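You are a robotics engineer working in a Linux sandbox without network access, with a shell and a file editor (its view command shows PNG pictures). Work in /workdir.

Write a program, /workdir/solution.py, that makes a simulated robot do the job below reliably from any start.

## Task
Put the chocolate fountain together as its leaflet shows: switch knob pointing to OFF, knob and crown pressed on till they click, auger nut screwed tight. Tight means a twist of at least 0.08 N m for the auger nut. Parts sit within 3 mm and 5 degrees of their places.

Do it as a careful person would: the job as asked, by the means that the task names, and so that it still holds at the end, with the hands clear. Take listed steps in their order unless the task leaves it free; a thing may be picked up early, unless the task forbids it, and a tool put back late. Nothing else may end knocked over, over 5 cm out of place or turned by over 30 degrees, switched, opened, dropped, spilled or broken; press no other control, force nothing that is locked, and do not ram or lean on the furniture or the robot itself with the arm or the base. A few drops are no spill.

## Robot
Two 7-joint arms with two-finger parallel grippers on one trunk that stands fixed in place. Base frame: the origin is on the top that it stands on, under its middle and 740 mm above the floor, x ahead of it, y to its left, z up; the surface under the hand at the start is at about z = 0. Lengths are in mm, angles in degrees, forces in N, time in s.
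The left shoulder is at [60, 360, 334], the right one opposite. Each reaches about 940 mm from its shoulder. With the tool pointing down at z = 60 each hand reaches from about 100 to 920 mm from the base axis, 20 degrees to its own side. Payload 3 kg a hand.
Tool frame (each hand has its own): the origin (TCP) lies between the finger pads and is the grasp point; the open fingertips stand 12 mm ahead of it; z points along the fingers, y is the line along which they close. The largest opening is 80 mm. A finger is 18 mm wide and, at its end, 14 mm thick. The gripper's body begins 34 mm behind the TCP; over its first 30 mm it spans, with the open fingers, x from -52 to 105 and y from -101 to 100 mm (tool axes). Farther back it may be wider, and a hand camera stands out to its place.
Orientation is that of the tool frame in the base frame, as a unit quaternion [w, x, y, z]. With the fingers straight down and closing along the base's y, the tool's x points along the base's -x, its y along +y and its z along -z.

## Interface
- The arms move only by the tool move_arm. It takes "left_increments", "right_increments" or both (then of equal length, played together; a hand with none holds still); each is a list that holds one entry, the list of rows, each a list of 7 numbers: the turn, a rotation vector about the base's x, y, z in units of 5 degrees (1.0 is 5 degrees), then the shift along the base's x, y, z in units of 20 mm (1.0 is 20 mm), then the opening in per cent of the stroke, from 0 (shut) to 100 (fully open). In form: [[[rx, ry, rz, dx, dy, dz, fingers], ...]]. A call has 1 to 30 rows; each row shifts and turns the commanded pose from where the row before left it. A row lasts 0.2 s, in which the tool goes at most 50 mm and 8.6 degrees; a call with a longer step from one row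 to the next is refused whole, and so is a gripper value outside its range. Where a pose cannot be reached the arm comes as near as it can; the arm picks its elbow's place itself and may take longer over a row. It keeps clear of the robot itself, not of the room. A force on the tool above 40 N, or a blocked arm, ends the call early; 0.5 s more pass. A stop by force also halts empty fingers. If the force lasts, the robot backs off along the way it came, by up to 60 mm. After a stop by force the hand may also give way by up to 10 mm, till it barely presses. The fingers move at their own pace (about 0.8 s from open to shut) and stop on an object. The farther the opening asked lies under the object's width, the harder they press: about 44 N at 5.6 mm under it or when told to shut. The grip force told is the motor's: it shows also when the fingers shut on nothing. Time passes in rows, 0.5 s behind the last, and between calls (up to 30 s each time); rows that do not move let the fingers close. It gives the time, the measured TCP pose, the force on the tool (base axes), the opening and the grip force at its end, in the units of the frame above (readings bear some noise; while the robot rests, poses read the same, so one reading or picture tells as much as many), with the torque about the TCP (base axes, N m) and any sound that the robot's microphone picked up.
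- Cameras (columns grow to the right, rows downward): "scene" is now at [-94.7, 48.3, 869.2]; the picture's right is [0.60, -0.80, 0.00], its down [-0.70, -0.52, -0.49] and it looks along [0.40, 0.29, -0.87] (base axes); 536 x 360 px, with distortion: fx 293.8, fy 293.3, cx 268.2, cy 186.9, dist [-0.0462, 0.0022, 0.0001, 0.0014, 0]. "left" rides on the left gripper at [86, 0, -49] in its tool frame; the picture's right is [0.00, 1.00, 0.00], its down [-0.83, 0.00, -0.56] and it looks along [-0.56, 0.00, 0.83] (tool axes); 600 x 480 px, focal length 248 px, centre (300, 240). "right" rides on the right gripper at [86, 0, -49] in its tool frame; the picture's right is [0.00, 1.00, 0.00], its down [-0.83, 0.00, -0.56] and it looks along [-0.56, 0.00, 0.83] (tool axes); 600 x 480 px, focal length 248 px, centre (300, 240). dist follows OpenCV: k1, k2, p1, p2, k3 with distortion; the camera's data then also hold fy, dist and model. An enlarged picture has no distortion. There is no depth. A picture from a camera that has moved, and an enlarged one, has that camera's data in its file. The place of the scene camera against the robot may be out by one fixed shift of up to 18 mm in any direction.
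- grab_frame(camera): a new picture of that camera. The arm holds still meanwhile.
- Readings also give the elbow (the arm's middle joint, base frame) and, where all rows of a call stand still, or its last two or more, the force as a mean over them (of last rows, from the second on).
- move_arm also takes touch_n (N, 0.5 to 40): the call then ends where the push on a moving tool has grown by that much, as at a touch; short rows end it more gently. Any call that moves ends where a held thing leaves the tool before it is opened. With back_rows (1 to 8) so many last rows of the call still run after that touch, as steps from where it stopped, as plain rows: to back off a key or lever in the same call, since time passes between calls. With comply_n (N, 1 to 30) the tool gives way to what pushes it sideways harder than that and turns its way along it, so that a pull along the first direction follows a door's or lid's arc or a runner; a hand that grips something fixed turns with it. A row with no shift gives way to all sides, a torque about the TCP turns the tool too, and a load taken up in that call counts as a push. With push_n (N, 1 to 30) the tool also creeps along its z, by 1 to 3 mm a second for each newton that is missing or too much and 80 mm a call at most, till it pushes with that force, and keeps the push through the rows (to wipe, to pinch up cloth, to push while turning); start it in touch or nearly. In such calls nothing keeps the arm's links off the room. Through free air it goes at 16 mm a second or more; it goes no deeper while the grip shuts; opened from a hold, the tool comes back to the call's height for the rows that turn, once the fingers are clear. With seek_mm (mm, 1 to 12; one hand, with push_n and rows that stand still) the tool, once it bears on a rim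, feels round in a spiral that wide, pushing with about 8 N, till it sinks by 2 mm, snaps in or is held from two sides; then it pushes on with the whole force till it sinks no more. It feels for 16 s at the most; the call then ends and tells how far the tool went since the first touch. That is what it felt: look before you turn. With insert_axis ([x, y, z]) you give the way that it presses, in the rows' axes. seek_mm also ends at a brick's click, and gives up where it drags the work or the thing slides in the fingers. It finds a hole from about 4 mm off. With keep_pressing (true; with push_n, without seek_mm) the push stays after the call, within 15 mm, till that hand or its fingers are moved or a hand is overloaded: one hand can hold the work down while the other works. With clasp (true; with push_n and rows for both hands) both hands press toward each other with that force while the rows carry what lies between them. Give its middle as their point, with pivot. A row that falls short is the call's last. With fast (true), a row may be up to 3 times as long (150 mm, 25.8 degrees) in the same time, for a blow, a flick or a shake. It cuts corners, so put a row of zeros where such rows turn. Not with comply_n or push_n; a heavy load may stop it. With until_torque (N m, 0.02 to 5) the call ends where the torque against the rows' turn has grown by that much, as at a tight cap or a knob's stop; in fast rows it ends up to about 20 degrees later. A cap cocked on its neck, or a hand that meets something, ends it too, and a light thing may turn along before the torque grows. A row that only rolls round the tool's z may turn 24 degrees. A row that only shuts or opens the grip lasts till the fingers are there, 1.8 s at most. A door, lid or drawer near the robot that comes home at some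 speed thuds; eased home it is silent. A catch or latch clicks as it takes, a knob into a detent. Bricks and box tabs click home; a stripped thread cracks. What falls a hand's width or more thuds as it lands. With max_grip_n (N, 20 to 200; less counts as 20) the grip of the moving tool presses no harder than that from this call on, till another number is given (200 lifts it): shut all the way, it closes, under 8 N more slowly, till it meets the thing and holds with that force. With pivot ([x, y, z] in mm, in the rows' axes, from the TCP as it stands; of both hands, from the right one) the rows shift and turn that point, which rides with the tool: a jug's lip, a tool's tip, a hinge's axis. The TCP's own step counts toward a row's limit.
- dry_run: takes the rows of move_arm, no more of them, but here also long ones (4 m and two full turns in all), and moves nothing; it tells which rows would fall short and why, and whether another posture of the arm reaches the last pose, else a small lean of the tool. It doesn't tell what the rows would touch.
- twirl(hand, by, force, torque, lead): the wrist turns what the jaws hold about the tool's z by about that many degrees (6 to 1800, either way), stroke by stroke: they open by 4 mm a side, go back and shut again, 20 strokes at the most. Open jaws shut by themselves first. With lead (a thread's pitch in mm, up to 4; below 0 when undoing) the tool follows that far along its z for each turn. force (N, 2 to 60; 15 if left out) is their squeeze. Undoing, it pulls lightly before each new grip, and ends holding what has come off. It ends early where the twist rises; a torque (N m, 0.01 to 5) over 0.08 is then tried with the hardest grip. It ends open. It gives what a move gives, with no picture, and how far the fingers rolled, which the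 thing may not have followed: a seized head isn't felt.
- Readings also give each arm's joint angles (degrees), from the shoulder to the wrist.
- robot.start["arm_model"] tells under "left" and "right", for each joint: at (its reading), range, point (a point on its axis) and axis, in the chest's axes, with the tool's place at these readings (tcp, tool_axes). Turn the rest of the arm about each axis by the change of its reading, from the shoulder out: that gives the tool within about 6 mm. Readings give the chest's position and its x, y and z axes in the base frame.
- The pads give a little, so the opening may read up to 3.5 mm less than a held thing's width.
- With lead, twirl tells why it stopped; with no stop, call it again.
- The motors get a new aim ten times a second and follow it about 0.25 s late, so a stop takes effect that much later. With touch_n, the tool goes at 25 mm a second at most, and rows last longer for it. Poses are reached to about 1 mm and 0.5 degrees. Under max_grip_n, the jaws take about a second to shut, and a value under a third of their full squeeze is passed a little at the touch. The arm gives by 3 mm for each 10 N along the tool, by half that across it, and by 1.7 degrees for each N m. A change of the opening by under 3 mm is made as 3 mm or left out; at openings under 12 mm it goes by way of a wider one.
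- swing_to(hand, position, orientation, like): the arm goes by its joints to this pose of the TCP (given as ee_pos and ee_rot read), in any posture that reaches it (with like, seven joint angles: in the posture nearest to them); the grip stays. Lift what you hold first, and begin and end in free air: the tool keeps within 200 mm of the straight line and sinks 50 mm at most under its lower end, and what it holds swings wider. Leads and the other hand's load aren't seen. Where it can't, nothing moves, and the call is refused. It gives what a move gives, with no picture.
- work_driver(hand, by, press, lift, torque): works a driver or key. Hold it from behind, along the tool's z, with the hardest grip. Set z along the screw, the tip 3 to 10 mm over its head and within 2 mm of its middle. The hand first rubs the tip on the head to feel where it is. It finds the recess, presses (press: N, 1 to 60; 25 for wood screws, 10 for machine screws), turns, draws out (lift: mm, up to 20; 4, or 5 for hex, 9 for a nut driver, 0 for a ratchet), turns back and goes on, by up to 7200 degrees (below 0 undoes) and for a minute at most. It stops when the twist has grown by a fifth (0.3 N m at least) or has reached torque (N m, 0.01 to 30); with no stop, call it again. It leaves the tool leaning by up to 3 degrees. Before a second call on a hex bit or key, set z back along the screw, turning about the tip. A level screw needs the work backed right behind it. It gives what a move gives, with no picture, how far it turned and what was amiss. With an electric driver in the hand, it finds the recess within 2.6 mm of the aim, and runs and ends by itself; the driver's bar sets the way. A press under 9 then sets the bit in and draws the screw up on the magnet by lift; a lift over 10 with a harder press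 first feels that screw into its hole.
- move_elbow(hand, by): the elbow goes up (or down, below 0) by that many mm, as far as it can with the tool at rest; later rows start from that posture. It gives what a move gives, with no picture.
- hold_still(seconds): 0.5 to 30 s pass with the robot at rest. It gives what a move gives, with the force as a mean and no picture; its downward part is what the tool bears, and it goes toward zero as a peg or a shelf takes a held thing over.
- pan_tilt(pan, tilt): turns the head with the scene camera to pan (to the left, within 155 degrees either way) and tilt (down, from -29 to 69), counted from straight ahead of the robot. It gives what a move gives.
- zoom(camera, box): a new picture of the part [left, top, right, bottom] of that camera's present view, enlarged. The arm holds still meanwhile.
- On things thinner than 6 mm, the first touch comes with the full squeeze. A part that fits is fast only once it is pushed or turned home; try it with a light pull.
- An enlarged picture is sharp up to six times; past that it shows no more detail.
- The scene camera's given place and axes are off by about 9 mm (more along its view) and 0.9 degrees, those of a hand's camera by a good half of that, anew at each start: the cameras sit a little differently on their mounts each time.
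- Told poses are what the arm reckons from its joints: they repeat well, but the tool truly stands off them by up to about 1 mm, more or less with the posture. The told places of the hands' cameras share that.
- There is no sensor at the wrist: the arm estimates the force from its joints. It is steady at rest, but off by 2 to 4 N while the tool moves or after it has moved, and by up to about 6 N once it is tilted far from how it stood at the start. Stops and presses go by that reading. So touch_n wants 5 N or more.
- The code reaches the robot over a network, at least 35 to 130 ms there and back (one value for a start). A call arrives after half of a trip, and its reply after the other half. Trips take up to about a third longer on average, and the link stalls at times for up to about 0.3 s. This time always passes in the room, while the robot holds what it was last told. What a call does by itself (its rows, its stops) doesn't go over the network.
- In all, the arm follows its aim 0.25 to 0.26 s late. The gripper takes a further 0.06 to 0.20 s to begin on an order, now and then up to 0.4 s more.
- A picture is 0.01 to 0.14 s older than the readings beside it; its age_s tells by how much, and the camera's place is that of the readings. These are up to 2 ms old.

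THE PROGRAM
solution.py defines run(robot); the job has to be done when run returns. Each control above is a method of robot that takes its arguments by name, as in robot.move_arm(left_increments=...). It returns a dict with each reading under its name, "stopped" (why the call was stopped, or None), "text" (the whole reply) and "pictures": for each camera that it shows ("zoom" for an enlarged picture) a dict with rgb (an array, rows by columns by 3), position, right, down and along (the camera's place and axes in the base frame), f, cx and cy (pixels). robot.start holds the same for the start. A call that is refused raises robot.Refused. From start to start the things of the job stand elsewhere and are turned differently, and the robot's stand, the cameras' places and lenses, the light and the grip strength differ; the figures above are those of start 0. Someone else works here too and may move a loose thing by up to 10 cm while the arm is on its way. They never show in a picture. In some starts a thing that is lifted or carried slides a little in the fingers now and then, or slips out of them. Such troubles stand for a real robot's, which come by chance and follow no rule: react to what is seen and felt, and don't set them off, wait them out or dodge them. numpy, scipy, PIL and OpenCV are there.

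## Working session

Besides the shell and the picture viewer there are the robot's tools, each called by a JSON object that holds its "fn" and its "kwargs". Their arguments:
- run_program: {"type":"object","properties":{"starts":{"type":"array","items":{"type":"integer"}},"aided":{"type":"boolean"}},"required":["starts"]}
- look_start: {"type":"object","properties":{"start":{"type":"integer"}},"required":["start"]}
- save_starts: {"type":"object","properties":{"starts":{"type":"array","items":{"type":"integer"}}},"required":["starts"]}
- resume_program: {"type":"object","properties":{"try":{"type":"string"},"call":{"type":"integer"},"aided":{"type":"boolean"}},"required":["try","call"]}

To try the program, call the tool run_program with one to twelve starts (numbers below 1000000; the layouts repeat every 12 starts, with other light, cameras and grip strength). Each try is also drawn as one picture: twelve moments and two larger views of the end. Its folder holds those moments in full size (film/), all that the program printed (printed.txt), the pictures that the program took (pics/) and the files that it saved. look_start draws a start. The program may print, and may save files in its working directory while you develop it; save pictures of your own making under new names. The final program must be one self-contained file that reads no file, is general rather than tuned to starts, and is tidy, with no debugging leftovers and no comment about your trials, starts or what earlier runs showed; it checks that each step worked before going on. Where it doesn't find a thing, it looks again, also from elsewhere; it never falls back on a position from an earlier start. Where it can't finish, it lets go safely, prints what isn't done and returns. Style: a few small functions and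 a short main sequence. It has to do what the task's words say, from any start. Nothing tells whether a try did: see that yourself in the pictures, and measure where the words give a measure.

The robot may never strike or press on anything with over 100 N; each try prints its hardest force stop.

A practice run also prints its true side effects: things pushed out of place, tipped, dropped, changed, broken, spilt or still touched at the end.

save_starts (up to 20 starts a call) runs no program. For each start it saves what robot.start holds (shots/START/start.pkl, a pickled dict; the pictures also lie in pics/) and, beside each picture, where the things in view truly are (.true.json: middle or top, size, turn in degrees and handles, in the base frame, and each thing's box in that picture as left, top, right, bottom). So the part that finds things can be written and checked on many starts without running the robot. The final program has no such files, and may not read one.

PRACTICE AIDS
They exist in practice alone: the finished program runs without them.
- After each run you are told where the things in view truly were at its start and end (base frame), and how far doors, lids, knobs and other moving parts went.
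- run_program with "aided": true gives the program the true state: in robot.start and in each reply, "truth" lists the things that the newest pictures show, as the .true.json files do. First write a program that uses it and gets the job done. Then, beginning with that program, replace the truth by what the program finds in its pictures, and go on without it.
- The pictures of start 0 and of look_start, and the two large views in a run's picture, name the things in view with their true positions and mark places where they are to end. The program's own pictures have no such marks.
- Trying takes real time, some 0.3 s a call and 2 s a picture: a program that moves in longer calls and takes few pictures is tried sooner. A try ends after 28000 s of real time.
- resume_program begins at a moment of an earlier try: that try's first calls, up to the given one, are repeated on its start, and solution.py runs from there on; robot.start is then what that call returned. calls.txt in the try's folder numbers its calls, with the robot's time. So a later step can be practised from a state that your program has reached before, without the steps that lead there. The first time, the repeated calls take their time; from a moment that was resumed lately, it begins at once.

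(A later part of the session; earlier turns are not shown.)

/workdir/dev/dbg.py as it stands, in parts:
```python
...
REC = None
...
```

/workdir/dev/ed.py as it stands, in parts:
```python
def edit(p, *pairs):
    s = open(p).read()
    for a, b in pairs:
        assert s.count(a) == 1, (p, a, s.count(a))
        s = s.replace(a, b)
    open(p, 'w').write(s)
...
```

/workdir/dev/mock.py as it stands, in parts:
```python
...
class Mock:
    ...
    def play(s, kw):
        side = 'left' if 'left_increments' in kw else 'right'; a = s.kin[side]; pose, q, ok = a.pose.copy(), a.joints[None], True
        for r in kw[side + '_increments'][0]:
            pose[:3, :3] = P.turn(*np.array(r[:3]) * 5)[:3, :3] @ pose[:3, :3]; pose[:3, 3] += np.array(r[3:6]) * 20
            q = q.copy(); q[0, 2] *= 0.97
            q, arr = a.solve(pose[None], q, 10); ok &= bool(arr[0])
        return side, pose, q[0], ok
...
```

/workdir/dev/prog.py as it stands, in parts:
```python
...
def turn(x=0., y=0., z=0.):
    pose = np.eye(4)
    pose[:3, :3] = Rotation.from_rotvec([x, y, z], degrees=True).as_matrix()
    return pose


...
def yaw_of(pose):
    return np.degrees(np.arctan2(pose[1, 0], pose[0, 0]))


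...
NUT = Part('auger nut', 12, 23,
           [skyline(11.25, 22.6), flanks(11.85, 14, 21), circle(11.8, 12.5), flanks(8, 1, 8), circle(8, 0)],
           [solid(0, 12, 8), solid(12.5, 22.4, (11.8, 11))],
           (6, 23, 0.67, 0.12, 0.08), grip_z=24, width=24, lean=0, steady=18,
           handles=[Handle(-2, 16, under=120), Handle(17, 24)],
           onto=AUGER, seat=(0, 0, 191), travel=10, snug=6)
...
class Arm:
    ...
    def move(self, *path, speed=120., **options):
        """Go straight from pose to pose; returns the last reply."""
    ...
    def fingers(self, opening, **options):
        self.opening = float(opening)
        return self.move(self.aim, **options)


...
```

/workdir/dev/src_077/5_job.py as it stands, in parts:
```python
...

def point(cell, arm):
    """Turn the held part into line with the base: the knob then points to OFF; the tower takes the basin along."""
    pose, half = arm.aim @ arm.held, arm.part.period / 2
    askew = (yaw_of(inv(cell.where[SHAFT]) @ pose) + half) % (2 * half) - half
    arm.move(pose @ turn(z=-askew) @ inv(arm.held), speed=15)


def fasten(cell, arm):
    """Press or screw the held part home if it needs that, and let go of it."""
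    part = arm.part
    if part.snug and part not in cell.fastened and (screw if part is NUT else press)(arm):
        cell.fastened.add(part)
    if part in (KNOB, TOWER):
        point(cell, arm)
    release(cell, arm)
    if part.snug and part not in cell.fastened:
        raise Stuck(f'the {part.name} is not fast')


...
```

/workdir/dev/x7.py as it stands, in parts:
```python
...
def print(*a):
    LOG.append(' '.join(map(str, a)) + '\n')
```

{"fn": "run_program", "kwargs": {"starts": [5000,5013,5026,5039,5052,5065,5078,5091,5104,5117,5130,5143]}}

```text
start 5000: the program ran to its end; ended at 767 s after 424 calls; force stops 0; side effects: none; picture: runs/077_start5000/film.png
truly, at the start (base frame, mm): fountain base middle [316.0, 471.0, 40.0], turned -91.0 degrees; steel basin middle [385.0, 690.0, 22.0], turned -65.0 degrees; auger middle [180.0, 654.0, 79.0], turned -81.0 degrees; tower middle [202.0, 754.0, 65.0], turned -71.0 degrees; large tier middle [404.0, 312.0, 13.0], turned -94.0 degrees; medium tier middle [249.0, 327.0, 13.0], turned -90.0 degrees; small tier middle [310.0, 195.0, 12.0], turned -90.0 degrees; switch knob middle [125.0, 226.0, 9.0], turned -22.0 degrees; crown middle [392.0, 152.0, 9.0], turned -55.0 degrees; auger nut middle [204.0, 581.0, 12.0], turned -103.0 degrees; pump leaflet middle [589.0, 140.0, 133.0], turned -90.0 degrees; thumb nut middle [265.0, 1.0, 123.0], turned -90.0 degrees; thumb nut middle [309.0, -76.0, 123.0], turned -90.0 degrees; clamp ring middle [265.0, -39.0, 116.0], turned -90.0 degrees; pump housing middle [265.0, -67.0, 97.0], turned -90.0 degrees; thumb nut middle [221.0, -76.0, 123.0], turned -90.0 degrees
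truly, at the end (base frame, mm): fountain base middle [346.0, 482.0, 40.0], turned -89.0 degrees; steel basin middle [374.0, 483.0, 74.0], turned -89.0 degrees; auger middle [374.0, 483.0, 133.0], turned -94.0 degrees; tower middle [381.0, 483.0, 120.0], turned -89.0 degrees; large tier middle [373.0, 483.0, 108.0], turned -29.0 degrees; medium tier middle [373.0, 483.0, 135.0], turned -29.0 degrees; small tier middle [373.0, 483.0, 159.0], turned -27.0 degrees; switch knob middle [272.0, 481.0, 35.0], turned -89.0 degrees; crown middle [373.0, 483.0, 185.0], turned 5.0 degrees; auger nut middle [374.0, 483.0, 203.0], turned -135.0 degrees; thumb nut middle [309.0, -76.0, 123.0], turned -90.0 degrees; drying stand middle [180.0, 654.0, 12.0], turned -101.0 degrees; thumb nut middle [221.0, -76.0, 123.0], turned -90.0 degrees; clamp ring middle [265.0, -39.0, 116.0], turned -90.0 degrees; pump housing middle [265.0, -67.0, 97.0], turned -90.0 degrees; lock cap middle [265.0, -50.0, 94.0], turned -90.0 degrees

start 5013: the program ran to its end; ended at 674 s after 391 calls; force stops 0; side effects: none; picture: runs/077_start5013/film.png
truly, at the start (base frame, mm): fountain base middle [351.0, 480.0, 40.0], turned -91.0 degrees; steel basin middle [385.0, 692.0, 22.0], turned -68.0 degrees; auger middle [215.0, 649.0, 79.0], turned -76.0 degrees; tower middle [201.0, 794.0, 65.0], turned -52.0 degrees; large tier middle [400.0, 313.0, 13.0], turned -94.0 degrees; medium tier middle [232.0, 315.0, 13.0], turned -77.0 degrees; small tier middle [310.0, 195.0, 12.0], turned -90.0 degrees; switch knob middle [215.0, 218.0, 9.0], turned -48.0 degrees; crown middle [439.0, 192.0, 9.0], turned -95.0 degrees; pump leaflet middle [589.0, 140.0, 133.0], turned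 -90.0 degrees; thumb nut middle [309.0, -76.0, 123.0], turned -90.0 degrees; fountain leaflet middle [589.0, 570.0, 133.0], turned -90.0 degrees; thumb nut middle [265.0, 1.0, 123.0], turned -90.0 degrees; clamp ring middle [265.0, -39.0, 116.0], turned -90.0 degrees; prize wheel leaflet middle [675.0, -186.0, 133.0], turned 0.0 degrees; pump housing middle [265.0, -67.0, 97.0], turned -90.0 degrees
truly, at the end (base frame, mm): fountain base middle [351.0, 480.0, 40.0], turned -91.0 degrees; steel basin middle [378.0, 480.0, 74.0], turned -91.0 degrees; auger middle [379.0, 480.0, 133.0], turned -96.0 degrees; tower middle [386.0, 479.0, 120.0], turned -91.0 degrees; large tier middle [378.0, 479.0, 108.0], turned -93.0 degrees; medium tier middle [378.0, 479.0, 135.0], turned -41.0 degrees; small tier middle [378.0, 479.0, 159.0], turned -31.0 degrees; switch knob middle [277.0, 482.0, 35.0], turned -91.0 degrees; crown middle [378.0, 479.0, 185.0], turned -65.0 degrees; auger nut middle [379.0, 480.0, 203.0], turned -136.0 degrees; thumb nut middle [309.0, -76.0, 123.0], turned -90.0 degrees; drying stand middle [215.0, 649.0, 12.0], turned -96.0 degrees; thumb nut middle [221.0, -76.0, 123.0], turned -90.0 degrees; clamp ring middle [265.0, -39.0, 116.0], turned -90.0 degrees; pump housing middle [265.0, -67.0, 97.0], turned -90.0 degrees; coin trap middle [265.0, -50.0, 86.0], turned -90.0 degrees

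start 5026: the program ran to its end; ended at 677 s after 382 calls; force stops 0; side effects: none; picture: runs/077_start5026/film.png
truly, at the start (base frame, mm): fountain base middle [355.0, 476.0, 40.0], turned -85.0 degrees; steel basin middle [382.0, 703.0, 22.0], turned -72.0 degrees; large tier middle [400.0, 310.0, 13.0], turned -90.0 degrees; medium tier middle [234.0, 307.0, 13.0], turned -102.0 degrees; small tier middle [310.0, 195.0, 12.0], turned -90.0 degrees; switch knob middle [163.0, 190.0, 9.0], turned -35.0 degrees; crown middle [440.0, 188.0, 9.0], turned -73.0 degrees; pump leaflet middle [589.0, 140.0, 133.0], turned -90.0 degrees; thumb nut middle [309.0, -76.0, 123.0], turned -90.0 degrees; fountain leaflet middle [589.0, 570.0, 133.0], turned -90.0 degrees; thumb nut middle [265.0, 1.0, 123.0], turned -90.0 degrees; clamp ring middle [265.0, -39.0, 116.0], turned -90.0 degrees; pump housing middle [265.0, -67.0, 97.0], turned -90.0 degrees; prize wheel leaflet middle [675.0, -187.0, 133.0], turned 0.0 degrees; thumb nut middle [221.0, -76.0, 123.0], turned -90.0 degrees; pump motor middle [265.0, -50.0, 61.0], turned -90.0 degrees
truly, at the end (base frame, mm): fountain base middle [355.0, 476.0, 40.0], turned -85.0 degrees; steel basin middle [383.0, 479.0, 74.0], turned -84.0 degrees; auger middle [383.0, 479.0, 133.0], turned -87.0 degrees; tower middle [391.0, 480.0, 120.0], turned -84.0 degrees; large tier middle [383.0, 479.0, 108.0], turned -111.0 degrees; medium tier middle [383.0, 479.0, 135.0], turned -62.0 degrees; small tier middle [383.0, 479.0, 159.0], turned -28.0 degrees; switch knob middle [281.0, 470.0, 35.0], turned -84.0 degrees; crown middle [383.0, 479.0, 185.0], turned -34.0 degrees; auger nut middle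 [383.0, 479.0, 203.0], turned -121.0 degrees; thumb nut middle [309.0, -76.0, 123.0], turned -90.0 degrees; thumb nut middle [221.0, -76.0, 123.0], turned -90.0 degrees; clamp ring middle [265.0, -39.0, 116.0], turned -90.0 degrees; pump housing middle [265.0, -67.0, 97.0], turned -90.0 degrees; lock cap middle [265.0, -50.0, 94.0], turned -90.0 degrees; drying stand middle [146.0, 596.0, 12.0], turned -66.0 degrees

start 5039: the program ran to its end; ended at 684 s after 390 calls; force stops 0; side effects: none; picture: runs/077_start5039/film.png
truly, at the start (base frame, mm): fountain base middle [355.0, 481.0, 40.0], turned -89.0 degrees; steel basin middle [385.0, 690.0, 22.0], turned -65.0 degrees; auger middle [147.0, 621.0, 79.0], turned -42.0 degrees; tower middle [222.0, 766.0, 65.0], turned -42.0 degrees; large tier middle [390.0, 316.0, 13.0], turned -85.0 degrees; medium tier middle [221.0, 333.0, 13.0], turned -98.0 degrees; small tier middle [310.0, 195.0, 12.0], turned -90.0 degrees; switch knob middle [231.0, 196.0, 9.0], turned 4.0 degrees; crown middle [403.0, 138.0, 9.0], turned -91.0 degrees; auger nut middle [174.0, 524.0, 12.0], turned -102.0 degrees; pump leaflet middle [589.0, 140.0, 133.0], turned -90.0 degrees; prize wheel leaflet middle [675.0, -187.0, 133.0], turned 0.0 degrees; thumb nut middle [309.0, -76.0, 123.0], turned -90.0 degrees; drying stand middle [147.0, 621.0, 12.0], turned -62.0 degrees; thumb nut middle [265.0, 1.0, 123.0], turned -90.0 degrees; clamp ring middle [265.0, -39.0, 116.0], turned -90.0 degrees
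truly, at the end (base frame, mm): fountain base middle [355.0, 481.0, 40.0], turned -89.0 degrees; steel basin middle [383.0, 481.0, 74.0], turned -88.0 degrees; auger middle [383.0, 481.0, 133.0], turned -89.0 degrees; tower middle [392.0, 481.0, 120.0], turned -88.0 degrees; large tier middle [384.0, 481.0, 108.0], turned -110.0 degrees; medium tier middle [383.0, 481.0, 135.0], turned -98.0 degrees; small tier middle [384.0, 480.0, 159.0], turned -54.0 degrees; switch knob middle [281.0, 479.0, 35.0], turned -89.0 degrees; crown middle [384.0, 481.0, 185.0], turned -26.0 degrees; auger nut middle [383.0, 481.0, 203.0], turned 166.0 degrees; thumb nut middle [309.0, -76.0, 123.0], turned -90.0 degrees; thumb nut middle [221.0, -76.0, 123.0], turned -90.0 degrees; clamp ring middle [265.0, -39.0, 116.0], turned -90.0 degrees; drying stand middle [147.0, 621.0, 12.0], turned -62.0 degrees; pump housing middle [265.0, -67.0, 97.0], turned -90.0 degrees; coin trap middle [265.0, -50.0, 86.0], turned -90.0 degrees

start 5052: the program ran to its end; ended at 696 s after 397 calls; force stops 0; side effects: none; picture: runs/077_start5052/film.png
truly, at the start (base frame, mm): fountain base middle [335.0, 466.0, 40.0], turned -92.0 degrees; steel basin middle [385.0, 690.0, 22.0], turned -65.0 degrees; auger middle [199.0, 650.0, 79.0], turned -86.0 degrees; tower middle [236.0, 808.0, 65.0], turned -31.0 degrees; large tier middle [400.0, 310.0, 13.0], turned -90.0 degrees; medium tier middle [217.0, 311.0, 13.0], turned -100.0 degrees; small tier middle [310.0, 195.0, 12.0], turned -90.0 degrees; switch knob middle [110.0, 253.0, 9.0], turned -20.0 degrees; crown middle [402.0, 175.0, 9.0], turned -70.0 degrees; auger nut middle [176.0, 554.0, 12.0], turned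 -99.0 degrees; pump leaflet middle [589.0, 140.0, 133.0], turned -90.0 degrees; thumb nut middle [309.0, -76.0, 123.0], turned -90.0 degrees; thumb nut middle [265.0, 1.0, 123.0], turned -90.0 degrees; drying stand middle [199.0, 650.0, 12.0], turned -106.0 degrees; clamp ring middle [265.0, -39.0, 116.0], turned -90.0 degrees; pump housing middle [265.0, -67.0, 97.0], turned -90.0 degrees
truly, at the end (base frame, mm): fountain base middle [334.0, 466.0, 40.0], turned -92.0 degrees; steel basin middle [362.0, 466.0, 74.0], turned -91.0 degrees; auger middle [362.0, 465.0, 133.0], turned 173.0 degrees; tower middle [370.0, 466.0, 120.0], turned -92.0 degrees; large tier middle [361.0, 465.0, 108.0], turned -39.0 degrees; medium tier middle [361.0, 467.0, 135.0], turned -41.0 degrees; small tier middle [361.0, 466.0, 159.0], turned -33.0 degrees; switch knob middle [260.0, 469.0, 35.0], turned -92.0 degrees; crown middle [361.0, 466.0, 185.0], turned -38.0 degrees; auger nut middle [362.0, 465.0, 203.0], turned -136.0 degrees; thumb nut middle [309.0, -76.0, 123.0], turned -90.0 degrees; drying stand middle [199.0, 650.0, 12.0], turned -106.0 degrees; thumb nut middle [221.0, -76.0, 123.0], turned -90.0 degrees; clamp ring middle [265.0, -39.0, 116.0], turned -90.0 degrees; pump housing middle [265.0, -67.0, 97.0], turned -90.0 degrees; lock cap middle [265.0, -50.0, 94.0], turned -90.0 degrees

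start 5065: the program ran to its end; ended at 744 s after 425 calls; force stops 0; side effects: none; picture: runs/077_start5065/film.png
truly, at the start (base frame, mm): fountain base middle [345.0, 480.0, 40.0], turned -93.0 degrees; steel basin middle [385.0, 690.0, 22.0], turned -65.0 degrees; auger middle [223.0, 688.0, 79.0], turned -52.0 degrees; large tier middle [400.0, 310.0, 13.0], turned -90.0 degrees; medium tier middle [269.0, 330.0, 13.0], turned -95.0 degrees; small tier middle [310.0, 195.0, 12.0], turned -90.0 degrees; switch knob middle [170.0, 248.0, 9.0], turned 8.0 degrees; crown middle [416.0, 200.0, 9.0], turned -81.0 degrees; pump leaflet middle [589.0, 140.0, 133.0], turned -90.0 degrees; thumb nut middle [309.0, -76.0, 123.0], turned -90.0 degrees; thumb nut middle [265.0, 1.0, 123.0], turned -90.0 degrees; clamp ring middle [265.0, -39.0, 116.0], turned -90.0 degrees; pump housing middle [265.0, -67.0, 97.0], turned -90.0 degrees; thumb nut middle [221.0, -76.0, 123.0], turned -90.0 degrees; pump motor middle [265.0, -50.0, 61.0], turned -90.0 degrees; scrap tray middle [255.0, 100.0, 11.0], turned -90.0 degrees
truly, at the end (base frame, mm): fountain base middle [345.0, 480.0, 40.0], turned -94.0 degrees; steel basin middle [372.0, 479.0, 74.0], turned -93.0 degrees; auger middle [372.0, 479.0, 133.0], turned -97.0 degrees; tower middle [380.0, 479.0, 120.0], turned -93.0 degrees; large tier middle [372.0, 479.0, 108.0], turned -34.0 degrees; medium tier middle [372.0, 480.0, 135.0], turned -4.0 degrees; small tier middle [372.0, 480.0, 159.0], turned -34.0 degrees; switch knob middle [270.0, 485.0, 35.0], turned -93.0 degrees; crown middle [372.0, 479.0, 185.0], turned -21.0 degrees; auger nut middle [372.0, 479.0, 203.0], turned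 173.0 degrees; thumb nut middle [309.0, -76.0, 123.0], turned -90.0 degrees; drying stand middle [223.0, 688.0, 12.0], turned -72.0 degrees; thumb nut middle [221.0, -76.0, 123.0], turned -90.0 degrees; clamp ring middle [265.0, -39.0, 116.0], turned -90.0 degrees; pump housing middle [265.0, -67.0, 97.0], turned -90.0 degrees; lock cap middle [265.0, -50.0, 94.0], turned -90.0 degrees
Trouble: the basin slipped out of the fingers.

start 5078: the program ran to its end; ended at 778 s after 449 calls; force stops 0; side effects: none; picture: runs/077_start5078/film.png
truly, at the start (base frame, mm): fountain base middle [357.0, 466.0, 40.0], turned -89.0 degrees; steel basin middle [385.0, 690.0, 22.0], turned -65.0 degrees; auger middle [219.0, 636.0, 79.0], turned -93.0 degrees; tower middle [367.0, 831.0, 65.0], turned -39.0 degrees; large tier middle [400.0, 310.0, 13.0], turned -90.0 degrees; medium tier middle [208.0, 315.0, 13.0], turned -103.0 degrees; small tier middle [310.0, 195.0, 12.0], turned -90.0 degrees; switch knob middle [208.0, 216.0, 9.0], turned -46.0 degrees; crown middle [449.0, 160.0, 9.0], turned -75.0 degrees; auger nut middle [172.0, 499.0, 12.0], turned -71.0 degrees; pump leaflet middle [589.0, 140.0, 133.0], turned -90.0 degrees; drying stand middle [219.0, 636.0, 12.0], turned -113.0 degrees; thumb nut middle [309.0, -76.0, 123.0], turned -90.0 degrees; thumb nut middle [265.0, 1.0, 123.0], turned -90.0 degrees; prize wheel leaflet middle [675.0, -187.0, 133.0], turned 0.0 degrees; clamp ring middle [265.0, -39.0, 116.0], turned -90.0 degrees
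truly, at the end (base frame, mm): fountain base middle [357.0, 466.0, 40.0], turned -89.0 degrees; steel basin middle [385.0, 467.0, 74.0], turned -88.0 degrees; auger middle [384.0, 466.0, 133.0], turned -93.0 degrees; tower middle [393.0, 467.0, 120.0], turned -88.0 degrees; large tier middle [385.0, 467.0, 108.0], turned -110.0 degrees; medium tier middle [385.0, 467.0, 135.0], turned -167.0 degrees; small tier middle [385.0, 467.0, 159.0], turned -61.0 degrees; switch knob middle [282.0, 465.0, 35.0], turned -90.0 degrees; crown middle [385.0, 467.0, 185.0], turned -45.0 degrees; auger nut middle [384.0, 466.0, 203.0], turned 167.0 degrees; thumb nut middle [309.0, -76.0, 123.0], turned -90.0 degrees; drying stand middle [219.0, 636.0, 12.0], turned -113.0 degrees; thumb nut middle [221.0, -76.0, 123.0], turned -90.0 degrees; clamp ring middle [265.0, -39.0, 116.0], turned -90.0 degrees; pump housing middle [265.0, -67.0, 97.0], turned -90.0 degrees; lock cap middle [265.0, -50.0, 94.0], turned -90.0 degrees
Trouble: the basin slipped out of the fingers.
Trouble: the medium tier slipped out of the fingers.

start 5091: the program ran to its end; ended at 775 s after 424 calls; force stops 0; side effects: none; picture: runs/077_start5091/film.png
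truly, at the start (base frame, mm): fountain base middle [357.0, 477.0, 40.0], turned -96.0 degrees; steel basin middle [385.0, 690.0, 22.0], turned -65.0 degrees; auger middle [174.0, 642.0, 79.0], turned -59.0 degrees; tower middle [133.0, 739.0, 65.0], turned -3.0 degrees; large tier middle [400.0, 310.0, 13.0], turned -90.0 degrees; medium tier middle [215.0, 317.0, 13.0], turned -82.0 degrees; small tier middle [310.0, 195.0, 12.0], turned -90.0 degrees; switch knob middle [100.0, 240.0, 9.0], turned 0.0 degrees; crown middle [439.0, 185.0, 9.0], turned -76.0 degrees; auger nut middle [189.0, 508.0, 12.0], turned -119.0 degrees; pump leaflet middle [589.0, 140.0, 133.0], turned -90.0 degrees; prize wheel leaflet middle [675.0, -187.0, 133.0], turned 0.0 degrees; drying stand middle [174.0, 642.0, 12.0], turned -79.0 degrees; feeder leaflet middle [791.0, 320.0, 133.0], turned 90.0 degrees; thumb nut middle [309.0, -76.0, 123.0], turned -90.0 degrees; thumb nut middle [265.0, 1.0, 123.0], turned -90.0 degrees
truly, at the end (base frame, mm): fountain base middle [357.0, 477.0, 40.0], turned -96.0 degrees; steel basin middle [384.0, 474.0, 74.0], turned -95.0 degrees; auger middle [385.0, 474.0, 133.0], turned -99.0 degrees; tower middle [392.0, 473.0, 120.0], turned -95.0 degrees; large tier middle [384.0, 474.0, 108.0], turned -95.0 degrees; medium tier middle [383.0, 473.0, 135.0], turned -86.0 degrees; small tier middle [384.0, 473.0, 159.0], turned -37.0 degrees; switch knob middle [283.0, 485.0, 35.0], turned -96.0 degrees; crown middle [384.0, 474.0, 185.0], turned -63.0 degrees; auger nut middle [385.0, 474.0, 203.0], turned 139.0 degrees; thumb nut middle [309.0, -76.0, 123.0], turned -90.0 degrees; drying stand middle [174.0, 642.0, 12.0], turned -79.0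 degrees; thumb nut middle [221.0, -76.0, 123.0], turned -90.0 degrees; clamp ring middle [265.0, -39.0, 116.0], turned -90.0 degrees; pump housing middle [265.0, -67.0, 97.0], turned -90.0 degrees; lock cap middle [265.0, -50.0, 94.0], turned -90.0 degrees
Trouble: the basin is not where it was expected.

start 5104: the program ran to its end; ended at 679 s after 393 calls; force stops 0; side effects: none; picture: runs/077_start5104/film.png
truly, at the start (base frame, mm): fountain base middle [350.0, 479.0, 40.0], turned -96.0 degrees; steel basin middle [385.0, 690.0, 22.0], turned -65.0 degrees; large tier middle [400.0, 310.0, 13.0], turned -90.0 degrees; medium tier middle [263.0, 315.0, 13.0], turned -80.0 degrees; small tier middle [310.0, 195.0, 12.0], turned -90.0 degrees; switch knob middle [168.0, 284.0, 9.0], turned -39.0 degrees; crown middle [446.0, 157.0, 9.0], turned -67.0 degrees; fountain leaflet middle [589.0, 570.0, 133.0], turned -90.0 degrees; thumb nut middle [309.0, -76.0, 123.0], turned -90.0 degrees; pump leaflet middle [589.0, 140.0, 133.0], turned -90.0 degrees; thumb nut middle [265.0, 1.0, 123.0], turned -90.0 degrees; clamp ring middle [265.0, -39.0, 116.0], turned -90.0 degrees; pump housing middle [265.0, -67.0, 97.0], turned -90.0 degrees; drying stand middle [233.0, 641.0, 12.0], turned -84.0 degrees; thumb nut middle [221.0, -76.0, 123.0], turned -90.0 degrees; prize wheel leaflet middle [675.0, -186.0, 133.0], turned 0.0 degrees
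truly, at the end (base frame, mm): fountain base middle [351.0, 479.0, 40.0], turned -96.0 degrees; steel basin middle [378.0, 476.0, 74.0], turned -96.0 degrees; auger middle [378.0, 476.0, 133.0], turned -99.0 degrees; tower middle [386.0, 475.0, 120.0], turned -95.0 degrees; large tier middle [378.0, 476.0, 108.0], turned -96.0 degrees; medium tier middle [378.0, 476.0, 135.0], turned -24.0 degrees; small tier middle [378.0, 476.0, 159.0], turned -34.0 degrees; switch knob middle [276.0, 486.0, 35.0], turned -96.0 degrees; crown middle [378.0, 476.0, 185.0], turned -44.0 degrees; auger nut middle [378.0, 476.0, 203.0], turned -147.0 degrees; thumb nut middle [309.0, -76.0, 123.0], turned -90.0 degrees; drying stand middle [233.0, 641.0, 12.0], turned -84.0 degrees; thumb nut middle [221.0, -76.0, 123.0], turned -90.0 degrees; clamp ring middle [265.0, -39.0, 116.0], turned -90.0 degrees; pump housing middle [265.0, -67.0, 97.0], turned -90.0 degrees; lock cap middle [265.0, -50.0, 94.0], turned -90.0 degrees

start 5117: the program ran to its end; ended at 681 s after 396 calls; force stops 0; side effects: none; picture: runs/077_start5117/film.png
truly, at the start (base frame, mm): fountain base middle [355.0, 470.0, 40.0], turned -87.0 degrees; steel basin middle [385.0, 690.0, 22.0], turned -65.0 degrees; auger middle [192.0, 628.0, 79.0], turned -78.0 degrees; tower middle [314.0, 837.0, 65.0], turned -58.0 degrees; large tier middle [400.0, 310.0, 13.0], turned -90.0 degrees; medium tier middle [258.0, 304.0, 13.0], turned -85.0 degrees; small tier middle [310.0, 195.0, 12.0], turned -90.0 degrees; switch knob middle [133.0, 256.0, 9.0], turned -13.0 degrees; crown middle [391.0, 209.0, 9.0], turned -82.0 degrees; auger nut middle [190.0, 501.0, 12.0], turned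 -107.0 degrees; pump leaflet middle [589.0, 140.0, 133.0], turned -90.0 degrees; prize wheel leaflet middle [675.0, -187.0, 133.0], turned 0.0 degrees; thumb nut middle [309.0, -76.0, 123.0], turned -90.0 degrees; drying stand middle [192.0, 628.0, 12.0], turned -98.0 degrees; thumb nut middle [265.0, 1.0, 123.0], turned -90.0 degrees; clamp ring middle [265.0, -39.0, 116.0], turned -90.0 degrees
truly, at the end (base frame, mm): fountain base middle [355.0, 470.0, 40.0], turned -87.0 degrees; steel basin middle [383.0, 472.0, 74.0], turned -87.0 degrees; auger middle [383.0, 471.0, 133.0], turned -87.0 degrees; tower middle [391.0, 472.0, 120.0], turned -87.0 degrees; large tier middle [383.0, 471.0, 108.0], turned -92.0 degrees; medium tier middle [383.0, 471.0, 135.0], turned -27.0 degrees; small tier middle [383.0, 472.0, 159.0], turned -29.0 degrees; switch knob middle [280.0, 466.0, 35.0], turned -87.0 degrees; crown middle [383.0, 471.0, 185.0], turned -46.0 degrees; auger nut middle [383.0, 471.0, 203.0], turned -162.0 degrees; thumb nut middle [309.0, -76.0, 123.0], turned -90.0 degrees; thumb nut middle [221.0, -76.0, 123.0], turned -90.0 degrees; drying stand middle [192.0, 628.0, 12.0], turned -98.0 degrees; clamp ring middle [265.0, -39.0, 116.0], turned -90.0 degrees; pump housing middle [265.0, -67.0, 97.0], turned -90.0 degrees; lock cap middle [265.0, -50.0, 94.0], turned -90.0 degrees

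start 5130: the program ran to its end; ended at 822 s after 461 calls; force stops 0; side effects: none; picture: runs/077_start5130/film.png
truly, at the start (base frame, mm): fountain base middle [354.0, 481.0, 40.0], turned -94.0 degrees; steel basin middle [385.0, 690.0, 22.0], turned -65.0 degrees; auger middle [217.0, 645.0, 79.0], turned -66.0 degrees; tower middle [156.0, 745.0, 65.0], turned -5.0 degrees; large tier middle [400.0, 310.0, 13.0], turned -90.0 degrees; medium tier middle [261.0, 298.0, 13.0], turned -89.0 degrees; small tier middle [310.0, 195.0, 12.0], turned -90.0 degrees; switch knob middle [140.0, 257.0, 9.0], turned -24.0 degrees; crown middle [408.0, 202.0, 9.0], turned -92.0 degrees; auger nut middle [171.0, 430.0, 12.0], turned -95.0 degrees; pump leaflet middle [589.0, 140.0, 133.0], turned -90.0 degrees; thumb nut middle [309.0, -76.0, 123.0], turned -90.0 degrees; prize wheel leaflet middle [675.0, -187.0, 133.0], turned 0.0 degrees; thumb nut middle [265.0, 1.0, 123.0], turned -90.0 degrees; clamp ring middle [265.0, -39.0, 116.0], turned -90.0 degrees; pump housing middle [265.0, -67.0, 97.0], turned -90.0 degrees
truly, at the end (base frame, mm): fountain base middle [354.0, 481.0, 40.0], turned -94.0 degrees; steel basin middle [381.0, 480.0, 74.0], turned -93.0 degrees; auger middle [381.0, 479.0, 133.0], turned -94.0 degrees; tower middle [389.0, 479.0, 120.0], turned -93.0 degrees; large tier middle [382.0, 479.0, 108.0], turned -124.0 degrees; medium tier middle [382.0, 479.0, 135.0], turned -145.0 degrees; small tier middle [381.0, 479.0, 159.0], turned -30.0 degrees; switch knob middle [279.0, 486.0, 35.0], turned -93.0 degrees; crown middle [381.0, 480.0, 185.0], turned -63.0 degrees; auger nut middle [381.0, 479.0, 203.0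], turned -101.0 degrees; thumb nut middle [309.0, -76.0, 123.0], turned -90.0 degrees; drying stand middle [217.0, 645.0, 12.0], turned -86.0 degrees; thumb nut middle [221.0, -76.0, 123.0], turned -90.0 degrees; clamp ring middle [265.0, -39.0, 116.0], turned -90.0 degrees; pump housing middle [265.0, -67.0, 97.0], turned -90.0 degrees; lock cap middle [265.0, -50.0, 94.0], turned -90.0 degrees
Trouble: the auger nut is not where it was expected.
Trouble: the medium tier slipped out of the fingers.

start 5143: the program ran to its end; ended at 750 s after 428 calls; force stops 0; side effects: none; picture: runs/077_start5143/film.png
truly, at the start (base frame, mm): fountain base middle [338.0, 490.0, 40.0], turned -90.0 degrees; steel basin middle [385.0, 690.0, 22.0], turned -65.0 degrees; auger middle [220.0, 659.0, 79.0], turned -71.0 degrees; tower middle [116.0, 635.0, 65.0], turned -36.0 degrees; large tier middle [386.0, 336.0, 13.0], turned -92.0 degrees; medium tier middle [195.0, 337.0, 13.0], turned -87.0 degrees; small tier middle [301.0, 213.0, 12.0], turned -96.0 degrees; switch knob middle [135.0, 210.0, 9.0], turned -33.0 degrees; crown middle [418.0, 232.0, 9.0], turned -108.0 degrees; auger nut middle [198.0, 523.0, 12.0], turned -85.0 degrees; pump leaflet middle [589.0, 140.0, 133.0], turned -90.0 degrees; thumb nut middle [309.0, -76.0, 123.0], turned -90.0 degrees; thumb nut middle [265.0, 1.0, 123.0], turned -90.0 degrees; clamp ring middle [265.0, -39.0, 116.0], turned -90.0 degrees; pump housing middle [265.0, -67.0, 97.0], turned -90.0 degrees; drying stand middle [220.0, 659.0, 12.0], turned -91.0 degrees
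truly, at the end (base frame, mm): fountain base middle [338.0, 490.0, 40.0], turned -90.0 degrees; steel basin middle [364.0, 490.0, 74.0], turned -90.0 degrees; auger middle [365.0, 490.0, 133.0], turned -92.0 degrees; tower middle [373.0, 490.0, 120.0], turned -90.0 degrees; large tier middle [365.0, 489.0, 108.0], turned -35.0 degrees; medium tier middle [365.0, 490.0, 135.0], turned -45.0 degrees; small tier middle [365.0, 489.0, 159.0], turned -32.0 degrees; switch knob middle [263.0, 490.0, 35.0], turned -90.0 degrees; crown middle [365.0, 490.0, 185.0], turned -74.0 degrees; auger nut middle [365.0, 490.0, 203.0], turned -173.0 degrees; thumb nut middle [309.0, -76.0, 123.0], turned -90.0 degrees; drying stand middle [220.0, 659.0, 12.0], turned -91.0 degrees; thumb nut middle [221.0, -76.0, 123.0], turned -90.0 degrees; clamp ring middle [265.0, -39.0, 116.0], turned -90.0 degrees; pump housing middle [265.0, -67.0, 97.0], turned -90.0 degrees; lock cap middle [265.0, -50.0, 94.0], turned -90.0 degrees
Trouble: the crown is not where it was expected.
```

```bash
cd /workdir && PYTHONPATH=dev python3 - <<'E'
from ed import *
edit('src/5_job.py',
('''def fasten(cell, arm):
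''','''def ease(arm):
    """Turn the tight nut back a little with the auger, which tightening has taken to the end of its play."""
    arm.fingers(0)
    arm.move(arm.aim @ turn(z=-3), speed=15)


def fasten(cell, arm):
'''),
('''        point(cell, arm)
    release(cell, arm)
''','''        point(cell, arm)
    if part is NUT and part in cell.fastened:
        ease(arm)
    release(cell, arm)
'''))
E
cat > dev/x9.py <<'E'


_ease, _release9 = ease, release
CKS = False


def yaws(arm, tag):
    REC.grab_frame(camera='left'); REC.grab_frame(camera='scene')
    T = REC.T
    print('Trouble: (test)', tag, 'auger', T['auger']['yaw'], 'nut', T['auger nut']['yaw'], 'base', T['fountain base']['yaw'], 'tool', round(yaw_of(arm.pose), 1), 'gap', arm.gap, 'torque', REC.last['left_torque'])


def ease(arm):
    yaws(arm, 'tight')
    arm.fingers(0)
    yaws(arm, 'gripped')
    arm.move(arm.aim @ turn(z=-3), speed=15)
    yaws(arm, 'eased')


def release(cell, arm):
    part = arm.part
    _release9(cell, arm)
    if part is NUT and part in cell.fastened:
        yaws(arm, 'released')
E
dev/build.sh dev/dbg.py dev/x7.py dev/x9.py
```

```text
1803 solution.py
```

{"fn": "run_program", "kwargs": {"starts": [5013,5039,5052,5117,5000,5026], "aided": true}}

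```text
start 5013: the program ran to its end; ended at 678 s after 408 calls; force stops 0; side effects: none; picture: runs/078_start5013/film.png
truly, at the start (base frame, mm): fountain base middle [351.0, 480.0, 40.0], turned -91.0 degrees; steel basin middle [385.0, 692.0, 22.0], turned -68.0 degrees; auger middle [215.0, 649.0, 79.0], turned -76.0 degrees; tower middle [201.0, 794.0, 65.0], turned -52.0 degrees; large tier middle [400.0, 313.0, 13.0], turned -94.0 degrees; medium tier middle [232.0, 315.0, 13.0], turned -77.0 degrees; small tier middle [310.0, 195.0, 12.0], turned -90.0 degrees; switch knob middle [215.0, 218.0, 9.0], turned -48.0 degrees; crown middle [439.0, 192.0, 9.0], turned -95.0 degrees; pump leaflet middle [589.0, 140.0, 133.0], turned -90.0 degrees; thumb nut middle [309.0, -76.0, 123.0], turned -90.0 degrees; fountain leaflet middle [589.0, 570.0, 133.0], turned -90.0 degrees; thumb nut middle [265.0, 1.0, 123.0], turned -90.0 degrees; clamp ring middle [265.0, -39.0, 116.0], turned -90.0 degrees; prize wheel leaflet middle [675.0, -186.0, 133.0], turned 0.0 degrees; pump housing middle [265.0, -67.0, 97.0], turned -90.0 degrees
truly, at the end (base frame, mm): fountain base middle [351.0, 480.0, 40.0], turned -91.0 degrees; steel basin middle [379.0, 480.0, 74.0], turned -91.0 degrees; auger middle [379.0, 480.0, 133.0], turned -90.0 degrees; tower middle [387.0, 479.0, 120.0], turned -91.0 degrees; large tier middle [379.0, 479.0, 108.0], turned -123.0 degrees; medium tier middle [378.0, 479.0, 135.0], turned -20.0 degrees; small tier middle [378.0, 479.0, 159.0], turned -34.0 degrees; crown middle [378.0, 479.0, 185.0], turned -66.0 degrees; auger nut middle [379.0, 480.0, 203.0], turned -99.0 degrees; thumb nut middle [309.0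, -76.0, 123.0], turned -90.0 degrees; drying stand middle [215.0, 649.0, 12.0], turned -96.0 degrees; thumb nut middle [221.0, -76.0, 123.0], turned -90.0 degrees; clamp ring middle [265.0, -39.0, 116.0], turned -90.0 degrees; pump housing middle [265.0, -67.0, 97.0], turned -90.0 degrees; coin trap middle [265.0, -50.0, 86.0], turned -90.0 degrees; thumb nut middle [265.0, 1.0, 123.0], turned -90.0 degrees
Trouble: (test) tight auger -93.0 nut -102.0 base -91.0 tool 48.5 gap 35.4 torque [-0.11, -0.1, -0.03]
Trouble: (test) gripped auger -93.0 nut -102.0 base -91.0 tool 48.5 gap 22.2 torque [-0.12, -0.1, -0.03]
Trouble: (test) eased auger -90.0 nut -99.0 base -91.0 tool 51.4 gap 22.2 torque [-0.24, -0.08, -0.02]
Trouble: (test) released auger -90.0 nut -99.0 base -91.0 tool 51.4 gap 35.2 torque [0.0, -0.14, -0.15]
t 677.9 calls 408

start 5039: the program ran to its end; ended at 743 s after 421 calls; force stops 0; side effects: none; picture: runs/078_start5039/film.png
truly, at the start (base frame, mm): fountain base middle [355.0, 481.0, 40.0], turned -89.0 degrees; steel basin middle [385.0, 690.0, 22.0], turned -65.0 degrees; auger middle [147.0, 621.0, 79.0], turned -42.0 degrees; tower middle [222.0, 766.0, 65.0], turned -42.0 degrees; large tier middle [390.0, 316.0, 13.0], turned -85.0 degrees; medium tier middle [221.0, 333.0, 13.0], turned -98.0 degrees; small tier middle [310.0, 195.0, 12.0], turned -90.0 degrees; switch knob middle [231.0, 196.0, 9.0], turned 4.0 degrees; crown middle [403.0, 138.0, 9.0], turned -91.0 degrees; auger nut middle [174.0, 524.0, 12.0], turned -102.0 degrees; pump leaflet middle [589.0, 140.0, 133.0], turned -90.0 degrees; prize wheel leaflet middle [675.0, -187.0, 133.0], turned 0.0 degrees; thumb nut middle [309.0, -76.0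, 123.0], turned -90.0 degrees; drying stand middle [147.0, 621.0, 12.0], turned -62.0 degrees; thumb nut middle [265.0, 1.0, 123.0], turned -90.0 degrees; clamp ring middle [265.0, -39.0, 116.0], turned -90.0 degrees
truly, at the end (base frame, mm): fountain base middle [355.0, 481.0, 40.0], turned -89.0 degrees; steel basin middle [383.0, 482.0, 74.0], turned -89.0 degrees; auger middle [383.0, 481.0, 133.0], turned -88.0 degrees; tower middle [391.0, 482.0, 120.0], turned -89.0 degrees; large tier middle [383.0, 481.0, 108.0], turned -117.0 degrees; medium tier middle [383.0, 481.0, 135.0], turned -89.0 degrees; small tier middle [382.0, 482.0, 159.0], turned -29.0 degrees; switch knob middle [281.0, 479.0, 35.0], turned -89.0 degrees; crown middle [383.0, 481.0, 185.0], turned -26.0 degrees; auger nut middle [383.0, 481.0, 203.0], turned 168.0 degrees; thumb nut middle [309.0, -76.0, 123.0], turned -90.0 degrees; thumb nut middle [221.0, -76.0, 123.0], turned -90.0 degrees; clamp ring middle [265.0, -39.0, 116.0], turned -90.0 degrees; drying stand middle [147.0, 621.0, 12.0], turned -62.0 degrees; pump housing middle [265.0, -67.0, 97.0], turned -90.0 degrees; coin trap middle [265.0, -50.0, 86.0], turned -90.0 degrees
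Trouble: the tower is not where it was expected.
Trouble: (test) tight auger -91.0 nut 165.0 base -89.0 tool 59.7 gap 35.6 torque [0.04, 0.1, 0.08]
Trouble: (test) gripped auger -91.0 nut 165.0 base -89.0 tool 59.7 gap 22.3 torque [0.04, 0.11, 0.08]
Trouble: (test) eased auger -88.0 nut 168.0 base -89.0 tool 62.7 gap 22.3 torque [0.01, 0.13, 0.08]
Trouble: (test) released auger -88.0 nut 168.0 base -89.0 tool 62.7 gap 35.3 torque [-0.11, 0.17, -0.05]
t 742.6 calls 421

start 5052: the program ran to its end; ended at 714 s after 414 calls; force stops 0; side effects: none; picture: runs/078_start5052/film.png
truly, at the start (base frame, mm): fountain base middle [335.0, 466.0, 40.0], turned -92.0 degrees; steel basin middle [385.0, 690.0, 22.0], turned -65.0 degrees; auger middle [199.0, 650.0, 79.0], turned -86.0 degrees; tower middle [236.0, 808.0, 65.0], turned -31.0 degrees; large tier middle [400.0, 310.0, 13.0], turned -90.0 degrees; medium tier middle [217.0, 311.0, 13.0], turned -100.0 degrees; small tier middle [310.0, 195.0, 12.0], turned -90.0 degrees; switch knob middle [110.0, 253.0, 9.0], turned -20.0 degrees; crown middle [402.0, 175.0, 9.0], turned -70.0 degrees; auger nut middle [176.0, 554.0, 12.0], turned -99.0 degrees; pump leaflet middle [589.0, 140.0, 133.0], turned -90.0 degrees; thumb nut middle [309.0, -76.0, 123.0], turned -90.0 degrees; thumb nut middle [265.0, 1.0, 123.0], turned -90.0 degrees; drying stand middle [199.0, 650.0, 12.0], turned -106.0 degrees; clamp ring middle [265.0, -39.0, 116.0], turned -90.0 degrees; pump housing middle [265.0, -67.0, 97.0], turned -90.0 degrees
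truly, at the end (base frame, mm): fountain base middle [335.0, 466.0, 40.0], turned -92.0 degrees; steel basin middle [362.0, 466.0, 74.0], turned -92.0 degrees; auger middle [362.0, 465.0, 133.0], turned -179.0 degrees; tower middle [370.0, 465.0, 120.0], turned -92.0 degrees; large tier middle [362.0, 466.0, 108.0], turned -33.0 degrees; medium tier middle [362.0, 466.0, 135.0], turned -40.0 degrees; small tier middle [363.0, 465.0, 159.0], turned -32.0 degrees; switch knob middle [260.0, 469.0, 35.0], turned -92.0 degrees; crown middle [362.0, 466.0, 185.0], turned -10.0 degrees; auger nut middle [362.0, 465.0, 203.0], turned 142.0 degrees; thumb nut middle [309.0, -76.0, 123.0], turned -90.0 degrees; thumb nut middle [221.0, -76.0, 123.0], turned -90.0 degrees; clamp ring middle [265.0, -39.0, 116.0], turned -90.0 degrees; pump housing middle [265.0, -67.0, 97.0], turned -90.0 degrees; coin trap middle [265.0, -50.0, 86.0], turned -90.0 degrees; thumb nut middle [265.0, 1.0, 123.0], turned -90.0 degrees
Trouble: (test) tight auger 178.0 nut 139.0 base -92.0 tool 136.2 gap 35.6 torque [0.14, 0.06, 0.16]
Trouble: (test) gripped auger 178.0 nut 139.0 base -92.0 tool 136.2 gap 22.0 torque [0.15, 0.05, 0.17]
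Trouble: (test) eased auger -179.0 nut 142.0 base -92.0 tool 139.1 gap 21.8 torque [0.05, -0.01, 0.22]
Trouble: (test) released auger -179.0 nut 142.0 base -92.0 tool 139.1 gap 34.8 torque [-0.21, 0.03, 0.05]
t 713.7 calls 414

start 5117: the program ran to its end; ended at 688 s after 408 calls; force stops 0; side effects: none; picture: runs/078_start5117/film.png
truly, at the start (base frame, mm): fountain base middle [355.0, 470.0, 40.0], turned -87.0 degrees; steel basin middle [385.0, 690.0, 22.0], turned -65.0 degrees; auger middle [192.0, 628.0, 79.0], turned -78.0 degrees; tower middle [314.0, 837.0, 65.0], turned -58.0 degrees; large tier middle [400.0, 310.0, 13.0], turned -90.0 degrees; medium tier middle [258.0, 304.0, 13.0], turned -85.0 degrees; small tier middle [310.0, 195.0, 12.0], turned -90.0 degrees; switch knob middle [133.0, 256.0, 9.0], turned -13.0 degrees; crown middle [391.0, 209.0, 9.0], turned -82.0 degrees; auger nut middle [190.0, 501.0, 12.0], turned -107.0 degrees; pump leaflet middle [589.0, 140.0, 133.0], turned -90.0 degrees; prize wheel leaflet middle [675.0, -187.0, 133.0], turned 0.0 degrees; thumb nut middle [309.0, -76.0, 123.0], turned -90.0 degrees; drying stand middle [192.0, 628.0, 12.0], turned -98.0 degrees; thumb nut middle [265.0, 1.0, 123.0], turned -90.0 degrees; clamp ring middle [265.0, -39.0, 116.0], turned -90.0 degrees
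truly, at the end (base frame, mm): fountain base middle [355.0, 470.0, 40.0], turned -87.0 degrees; steel basin middle [383.0, 472.0, 74.0], turned -87.0 degrees; auger middle [383.0, 471.0, 133.0], turned -86.0 degrees; tower middle [391.0, 472.0, 120.0], turned -87.0 degrees; large tier middle [382.0, 472.0, 108.0], turned -87.0 degrees; medium tier middle [382.0, 472.0, 135.0], turned -20.0 degrees; small tier middle [383.0, 471.0, 159.0], turned -61.0 degrees; crown middle [383.0, 472.0, 185.0], turned -51.0 degrees; auger nut middle [383.0, 471.0, 203.0], turned -158.0 degrees; thumb nut middle [309.0, -76.0, 123.0], turned -90.0 degrees; thumb nut middle [221.0, -76.0, 123.0], turned -90.0 degrees; drying stand middle [192.0, 628.0, 12.0], turned -98.0 degrees; clamp ring middle [265.0, -39.0, 116.0], turned -90.0 degrees; pump housing middle [265.0, -67.0, 97.0], turned -90.0 degrees; lock cap middle [265.0, -50.0, 94.0], turned -90.0 degrees; coin trap middle [265.0, -50.0, 86.0], turned -90.0 degrees
Trouble: (test) tight auger -89.0 nut -160.0 base -87.0 tool 39.2 gap 35.5 torque [0.01, 0.12, -0.06]
Trouble: (test) gripped auger -89.0 nut -160.0 base -87.0 tool 39.2 gap 21.4 torque [0.0, 0.11, -0.05]
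Trouble: (test) eased auger -86.0 nut -157.0 base -87.0 tool 41.9 gap 21.4 torque [0.06, 0.22, -0.02]
Trouble: (test) released auger -86.0 nut -158.0 base -87.0 tool 41.9 gap 34.7 torque [0.0, 0.14, -0.11]
t 687.5 calls 408

start 5000: the program ran to its end; ended at 753 s after 432 calls; force stops 0; side effects: none; picture: runs/078_start5000/film.png
truly, at the start (base frame, mm): fountain base middle [316.0, 471.0, 40.0], turned -91.0 degrees; steel basin middle [385.0, 690.0, 22.0], turned -65.0 degrees; auger middle [180.0, 654.0, 79.0], turned -81.0 degrees; tower middle [202.0, 754.0, 65.0], turned -71.0 degrees; large tier middle [404.0, 312.0, 13.0], turned -94.0 degrees; medium tier middle [249.0, 327.0, 13.0], turned -90.0 degrees; small tier middle [310.0, 195.0, 12.0], turned -90.0 degrees; switch knob middle [125.0, 226.0, 9.0], turned -22.0 degrees; crown middle [392.0, 152.0, 9.0], turned -55.0 degrees; auger nut middle [204.0, 581.0, 12.0], turned -103.0 degrees; pump leaflet middle [589.0, 140.0, 133.0], turned -90.0 degrees; thumb nut middle [265.0, 1.0, 123.0], turned -90.0 degrees; thumb nut middle [309.0, -76.0, 123.0], turned -90.0 degrees; clamp ring middle [265.0, -39.0, 116.0], turned -90.0 degrees; pump housing middle [265.0, -67.0, 97.0], turned -90.0 degrees; thumb nut middle [221.0, -76.0, 123.0], turned -90.0 degrees
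truly, at the end (base frame, mm): fountain base middle [346.0, 482.0, 40.0], turned -89.0 degrees; steel basin middle [373.0, 483.0, 74.0], turned -89.0 degrees; auger middle [374.0, 483.0, 133.0], turned -87.0 degrees; tower middle [381.0, 483.0, 120.0], turned -89.0 degrees; large tier middle [374.0, 483.0, 108.0], turned -30.0 degrees; medium tier middle [374.0, 484.0, 135.0], turned -28.0 degrees; small tier middle [373.0, 483.0, 159.0], turned -31.0 degrees; switch knob middle [272.0, 481.0, 35.0], turned -89.0 degrees; crown middle [373.0, 483.0, 185.0], turned -22.0 degrees; auger nut middle [374.0, 483.0, 203.0], turned -162.0 degrees; thumb nut middle [309.0, -76.0, 123.0], turned -90.0 degrees; drying stand middle [180.0, 654.0, 12.0], turned -101.0 degrees; thumb nut middle [221.0, -76.0, 123.0], turned -90.0 degrees; clamp ring middle [265.0, -39.0, 116.0], turned -90.0 degrees; pump housing middle [265.0, -67.0, 97.0], turned -90.0 degrees; lock cap middle [265.0, -50.0, 94.0], turned -90.0 degrees
Trouble: (test) tight auger -90.0 nut -165.0 base -89.0 tool 50.1 gap 35.5 torque [0.01, -0.24, 0.09]
Trouble: (test) gripped auger -90.0 nut -165.0 base -89.0 tool 50.1 gap 22.2 torque [0.03, -0.24, 0.08]
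Trouble: (test) eased auger -87.0 nut -162.0 base -89.0 tool 52.9 gap 22.2 torque [-0.04, -0.31, 0.05]
Trouble: (test) released auger -87.0 nut -162.0 base -89.0 tool 52.9 gap 35.4 torque [-0.1, -0.11, -0.05]
t 752.5 calls 432

start 5026: the program ran to its end; ended at 680 s after 392 calls; force stops 0; side effects: none; picture: runs/078_start5026/film.png
truly, at the start (base frame, mm): fountain base middle [355.0, 476.0, 40.0], turned -85.0 degrees; steel basin middle [382.0, 703.0, 22.0], turned -72.0 degrees; large tier middle [400.0, 310.0, 13.0], turned -90.0 degrees; medium tier middle [234.0, 307.0, 13.0], turned -102.0 degrees; small tier middle [310.0, 195.0, 12.0], turned -90.0 degrees; switch knob middle [163.0, 190.0, 9.0], turned -35.0 degrees; crown middle [440.0, 188.0, 9.0], turned -73.0 degrees; pump leaflet middle [589.0, 140.0, 133.0], turned -90.0 degrees; thumb nut middle [309.0, -76.0, 123.0], turned -90.0 degrees; fountain leaflet middle [589.0, 570.0, 133.0], turned -90.0 degrees; thumb nut middle [265.0, 1.0, 123.0], turned -90.0 degrees; clamp ring middle [265.0, -39.0, 116.0], turned -90.0 degrees; pump housing middle [265.0, -67.0, 97.0], turned -90.0 degrees; prize wheel leaflet middle [675.0, -187.0, 133.0], turned 0.0 degrees; thumb nut middle [221.0, -76.0, 123.0], turned -90.0 degrees; pump motor middle [265.0, -50.0, 61.0], turned -90.0 degrees
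truly, at the end (base frame, mm): fountain base middle [355.0, 476.0, 40.0], turned -85.0 degrees; steel basin middle [383.0, 479.0, 74.0], turned -84.0 degrees; auger middle [383.0, 479.0, 133.0], turned -87.0 degrees; tower middle [390.0, 480.0, 120.0], turned -85.0 degrees; large tier middle [382.0, 479.0, 108.0], turned -110.0 degrees; medium tier middle [382.0, 479.0, 135.0], turned -62.0 degrees; small tier middle [383.0, 479.0, 159.0], turned -29.0 degrees; switch knob middle [281.0, 470.0, 35.0], turned -85.0 degrees; crown middle [382.0, 479.0, 185.0], turned -33.0 degrees; auger nut middle [383.0, 479.0, 203.0], turned -102.0 degrees; thumb nut middle [309.0, -76.0, 123.0], turned -90.0 degrees; thumb nut middle [221.0, -76.0, 123.0], turned -90.0 degrees; clamp ring middle [265.0, -39.0, 116.0], turned -90.0 degrees; pump housing middle [265.0, -67.0, 97.0], turned -90.0 degrees; lock cap middle [265.0, -50.0, 94.0], turned -90.0 degrees; coin trap middle [265.0, -50.0, 86.0], turned -90.0 degrees
Trouble: (test) tight auger -90.0 nut -105.0 base -85.0 tool 113.5 gap 35.5 torque [0.34, 0.04, -0.04]
Trouble: (test) gripped auger -90.0 nut -105.0 base -85.0 tool 113.5 gap 22.1 torque [0.34, 0.04, -0.03]
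Trouble: (test) eased auger -87.0 nut -102.0 base -85.0 tool 116.5 gap 22.1 torque [0.15, 0.14, -0.01]
Trouble: (test) released auger -87.0 nut -102.0 base -85.0 tool 116.5 gap 35.2 torque [0.18, 0.17, -0.11]
t 680.0 calls 392
```

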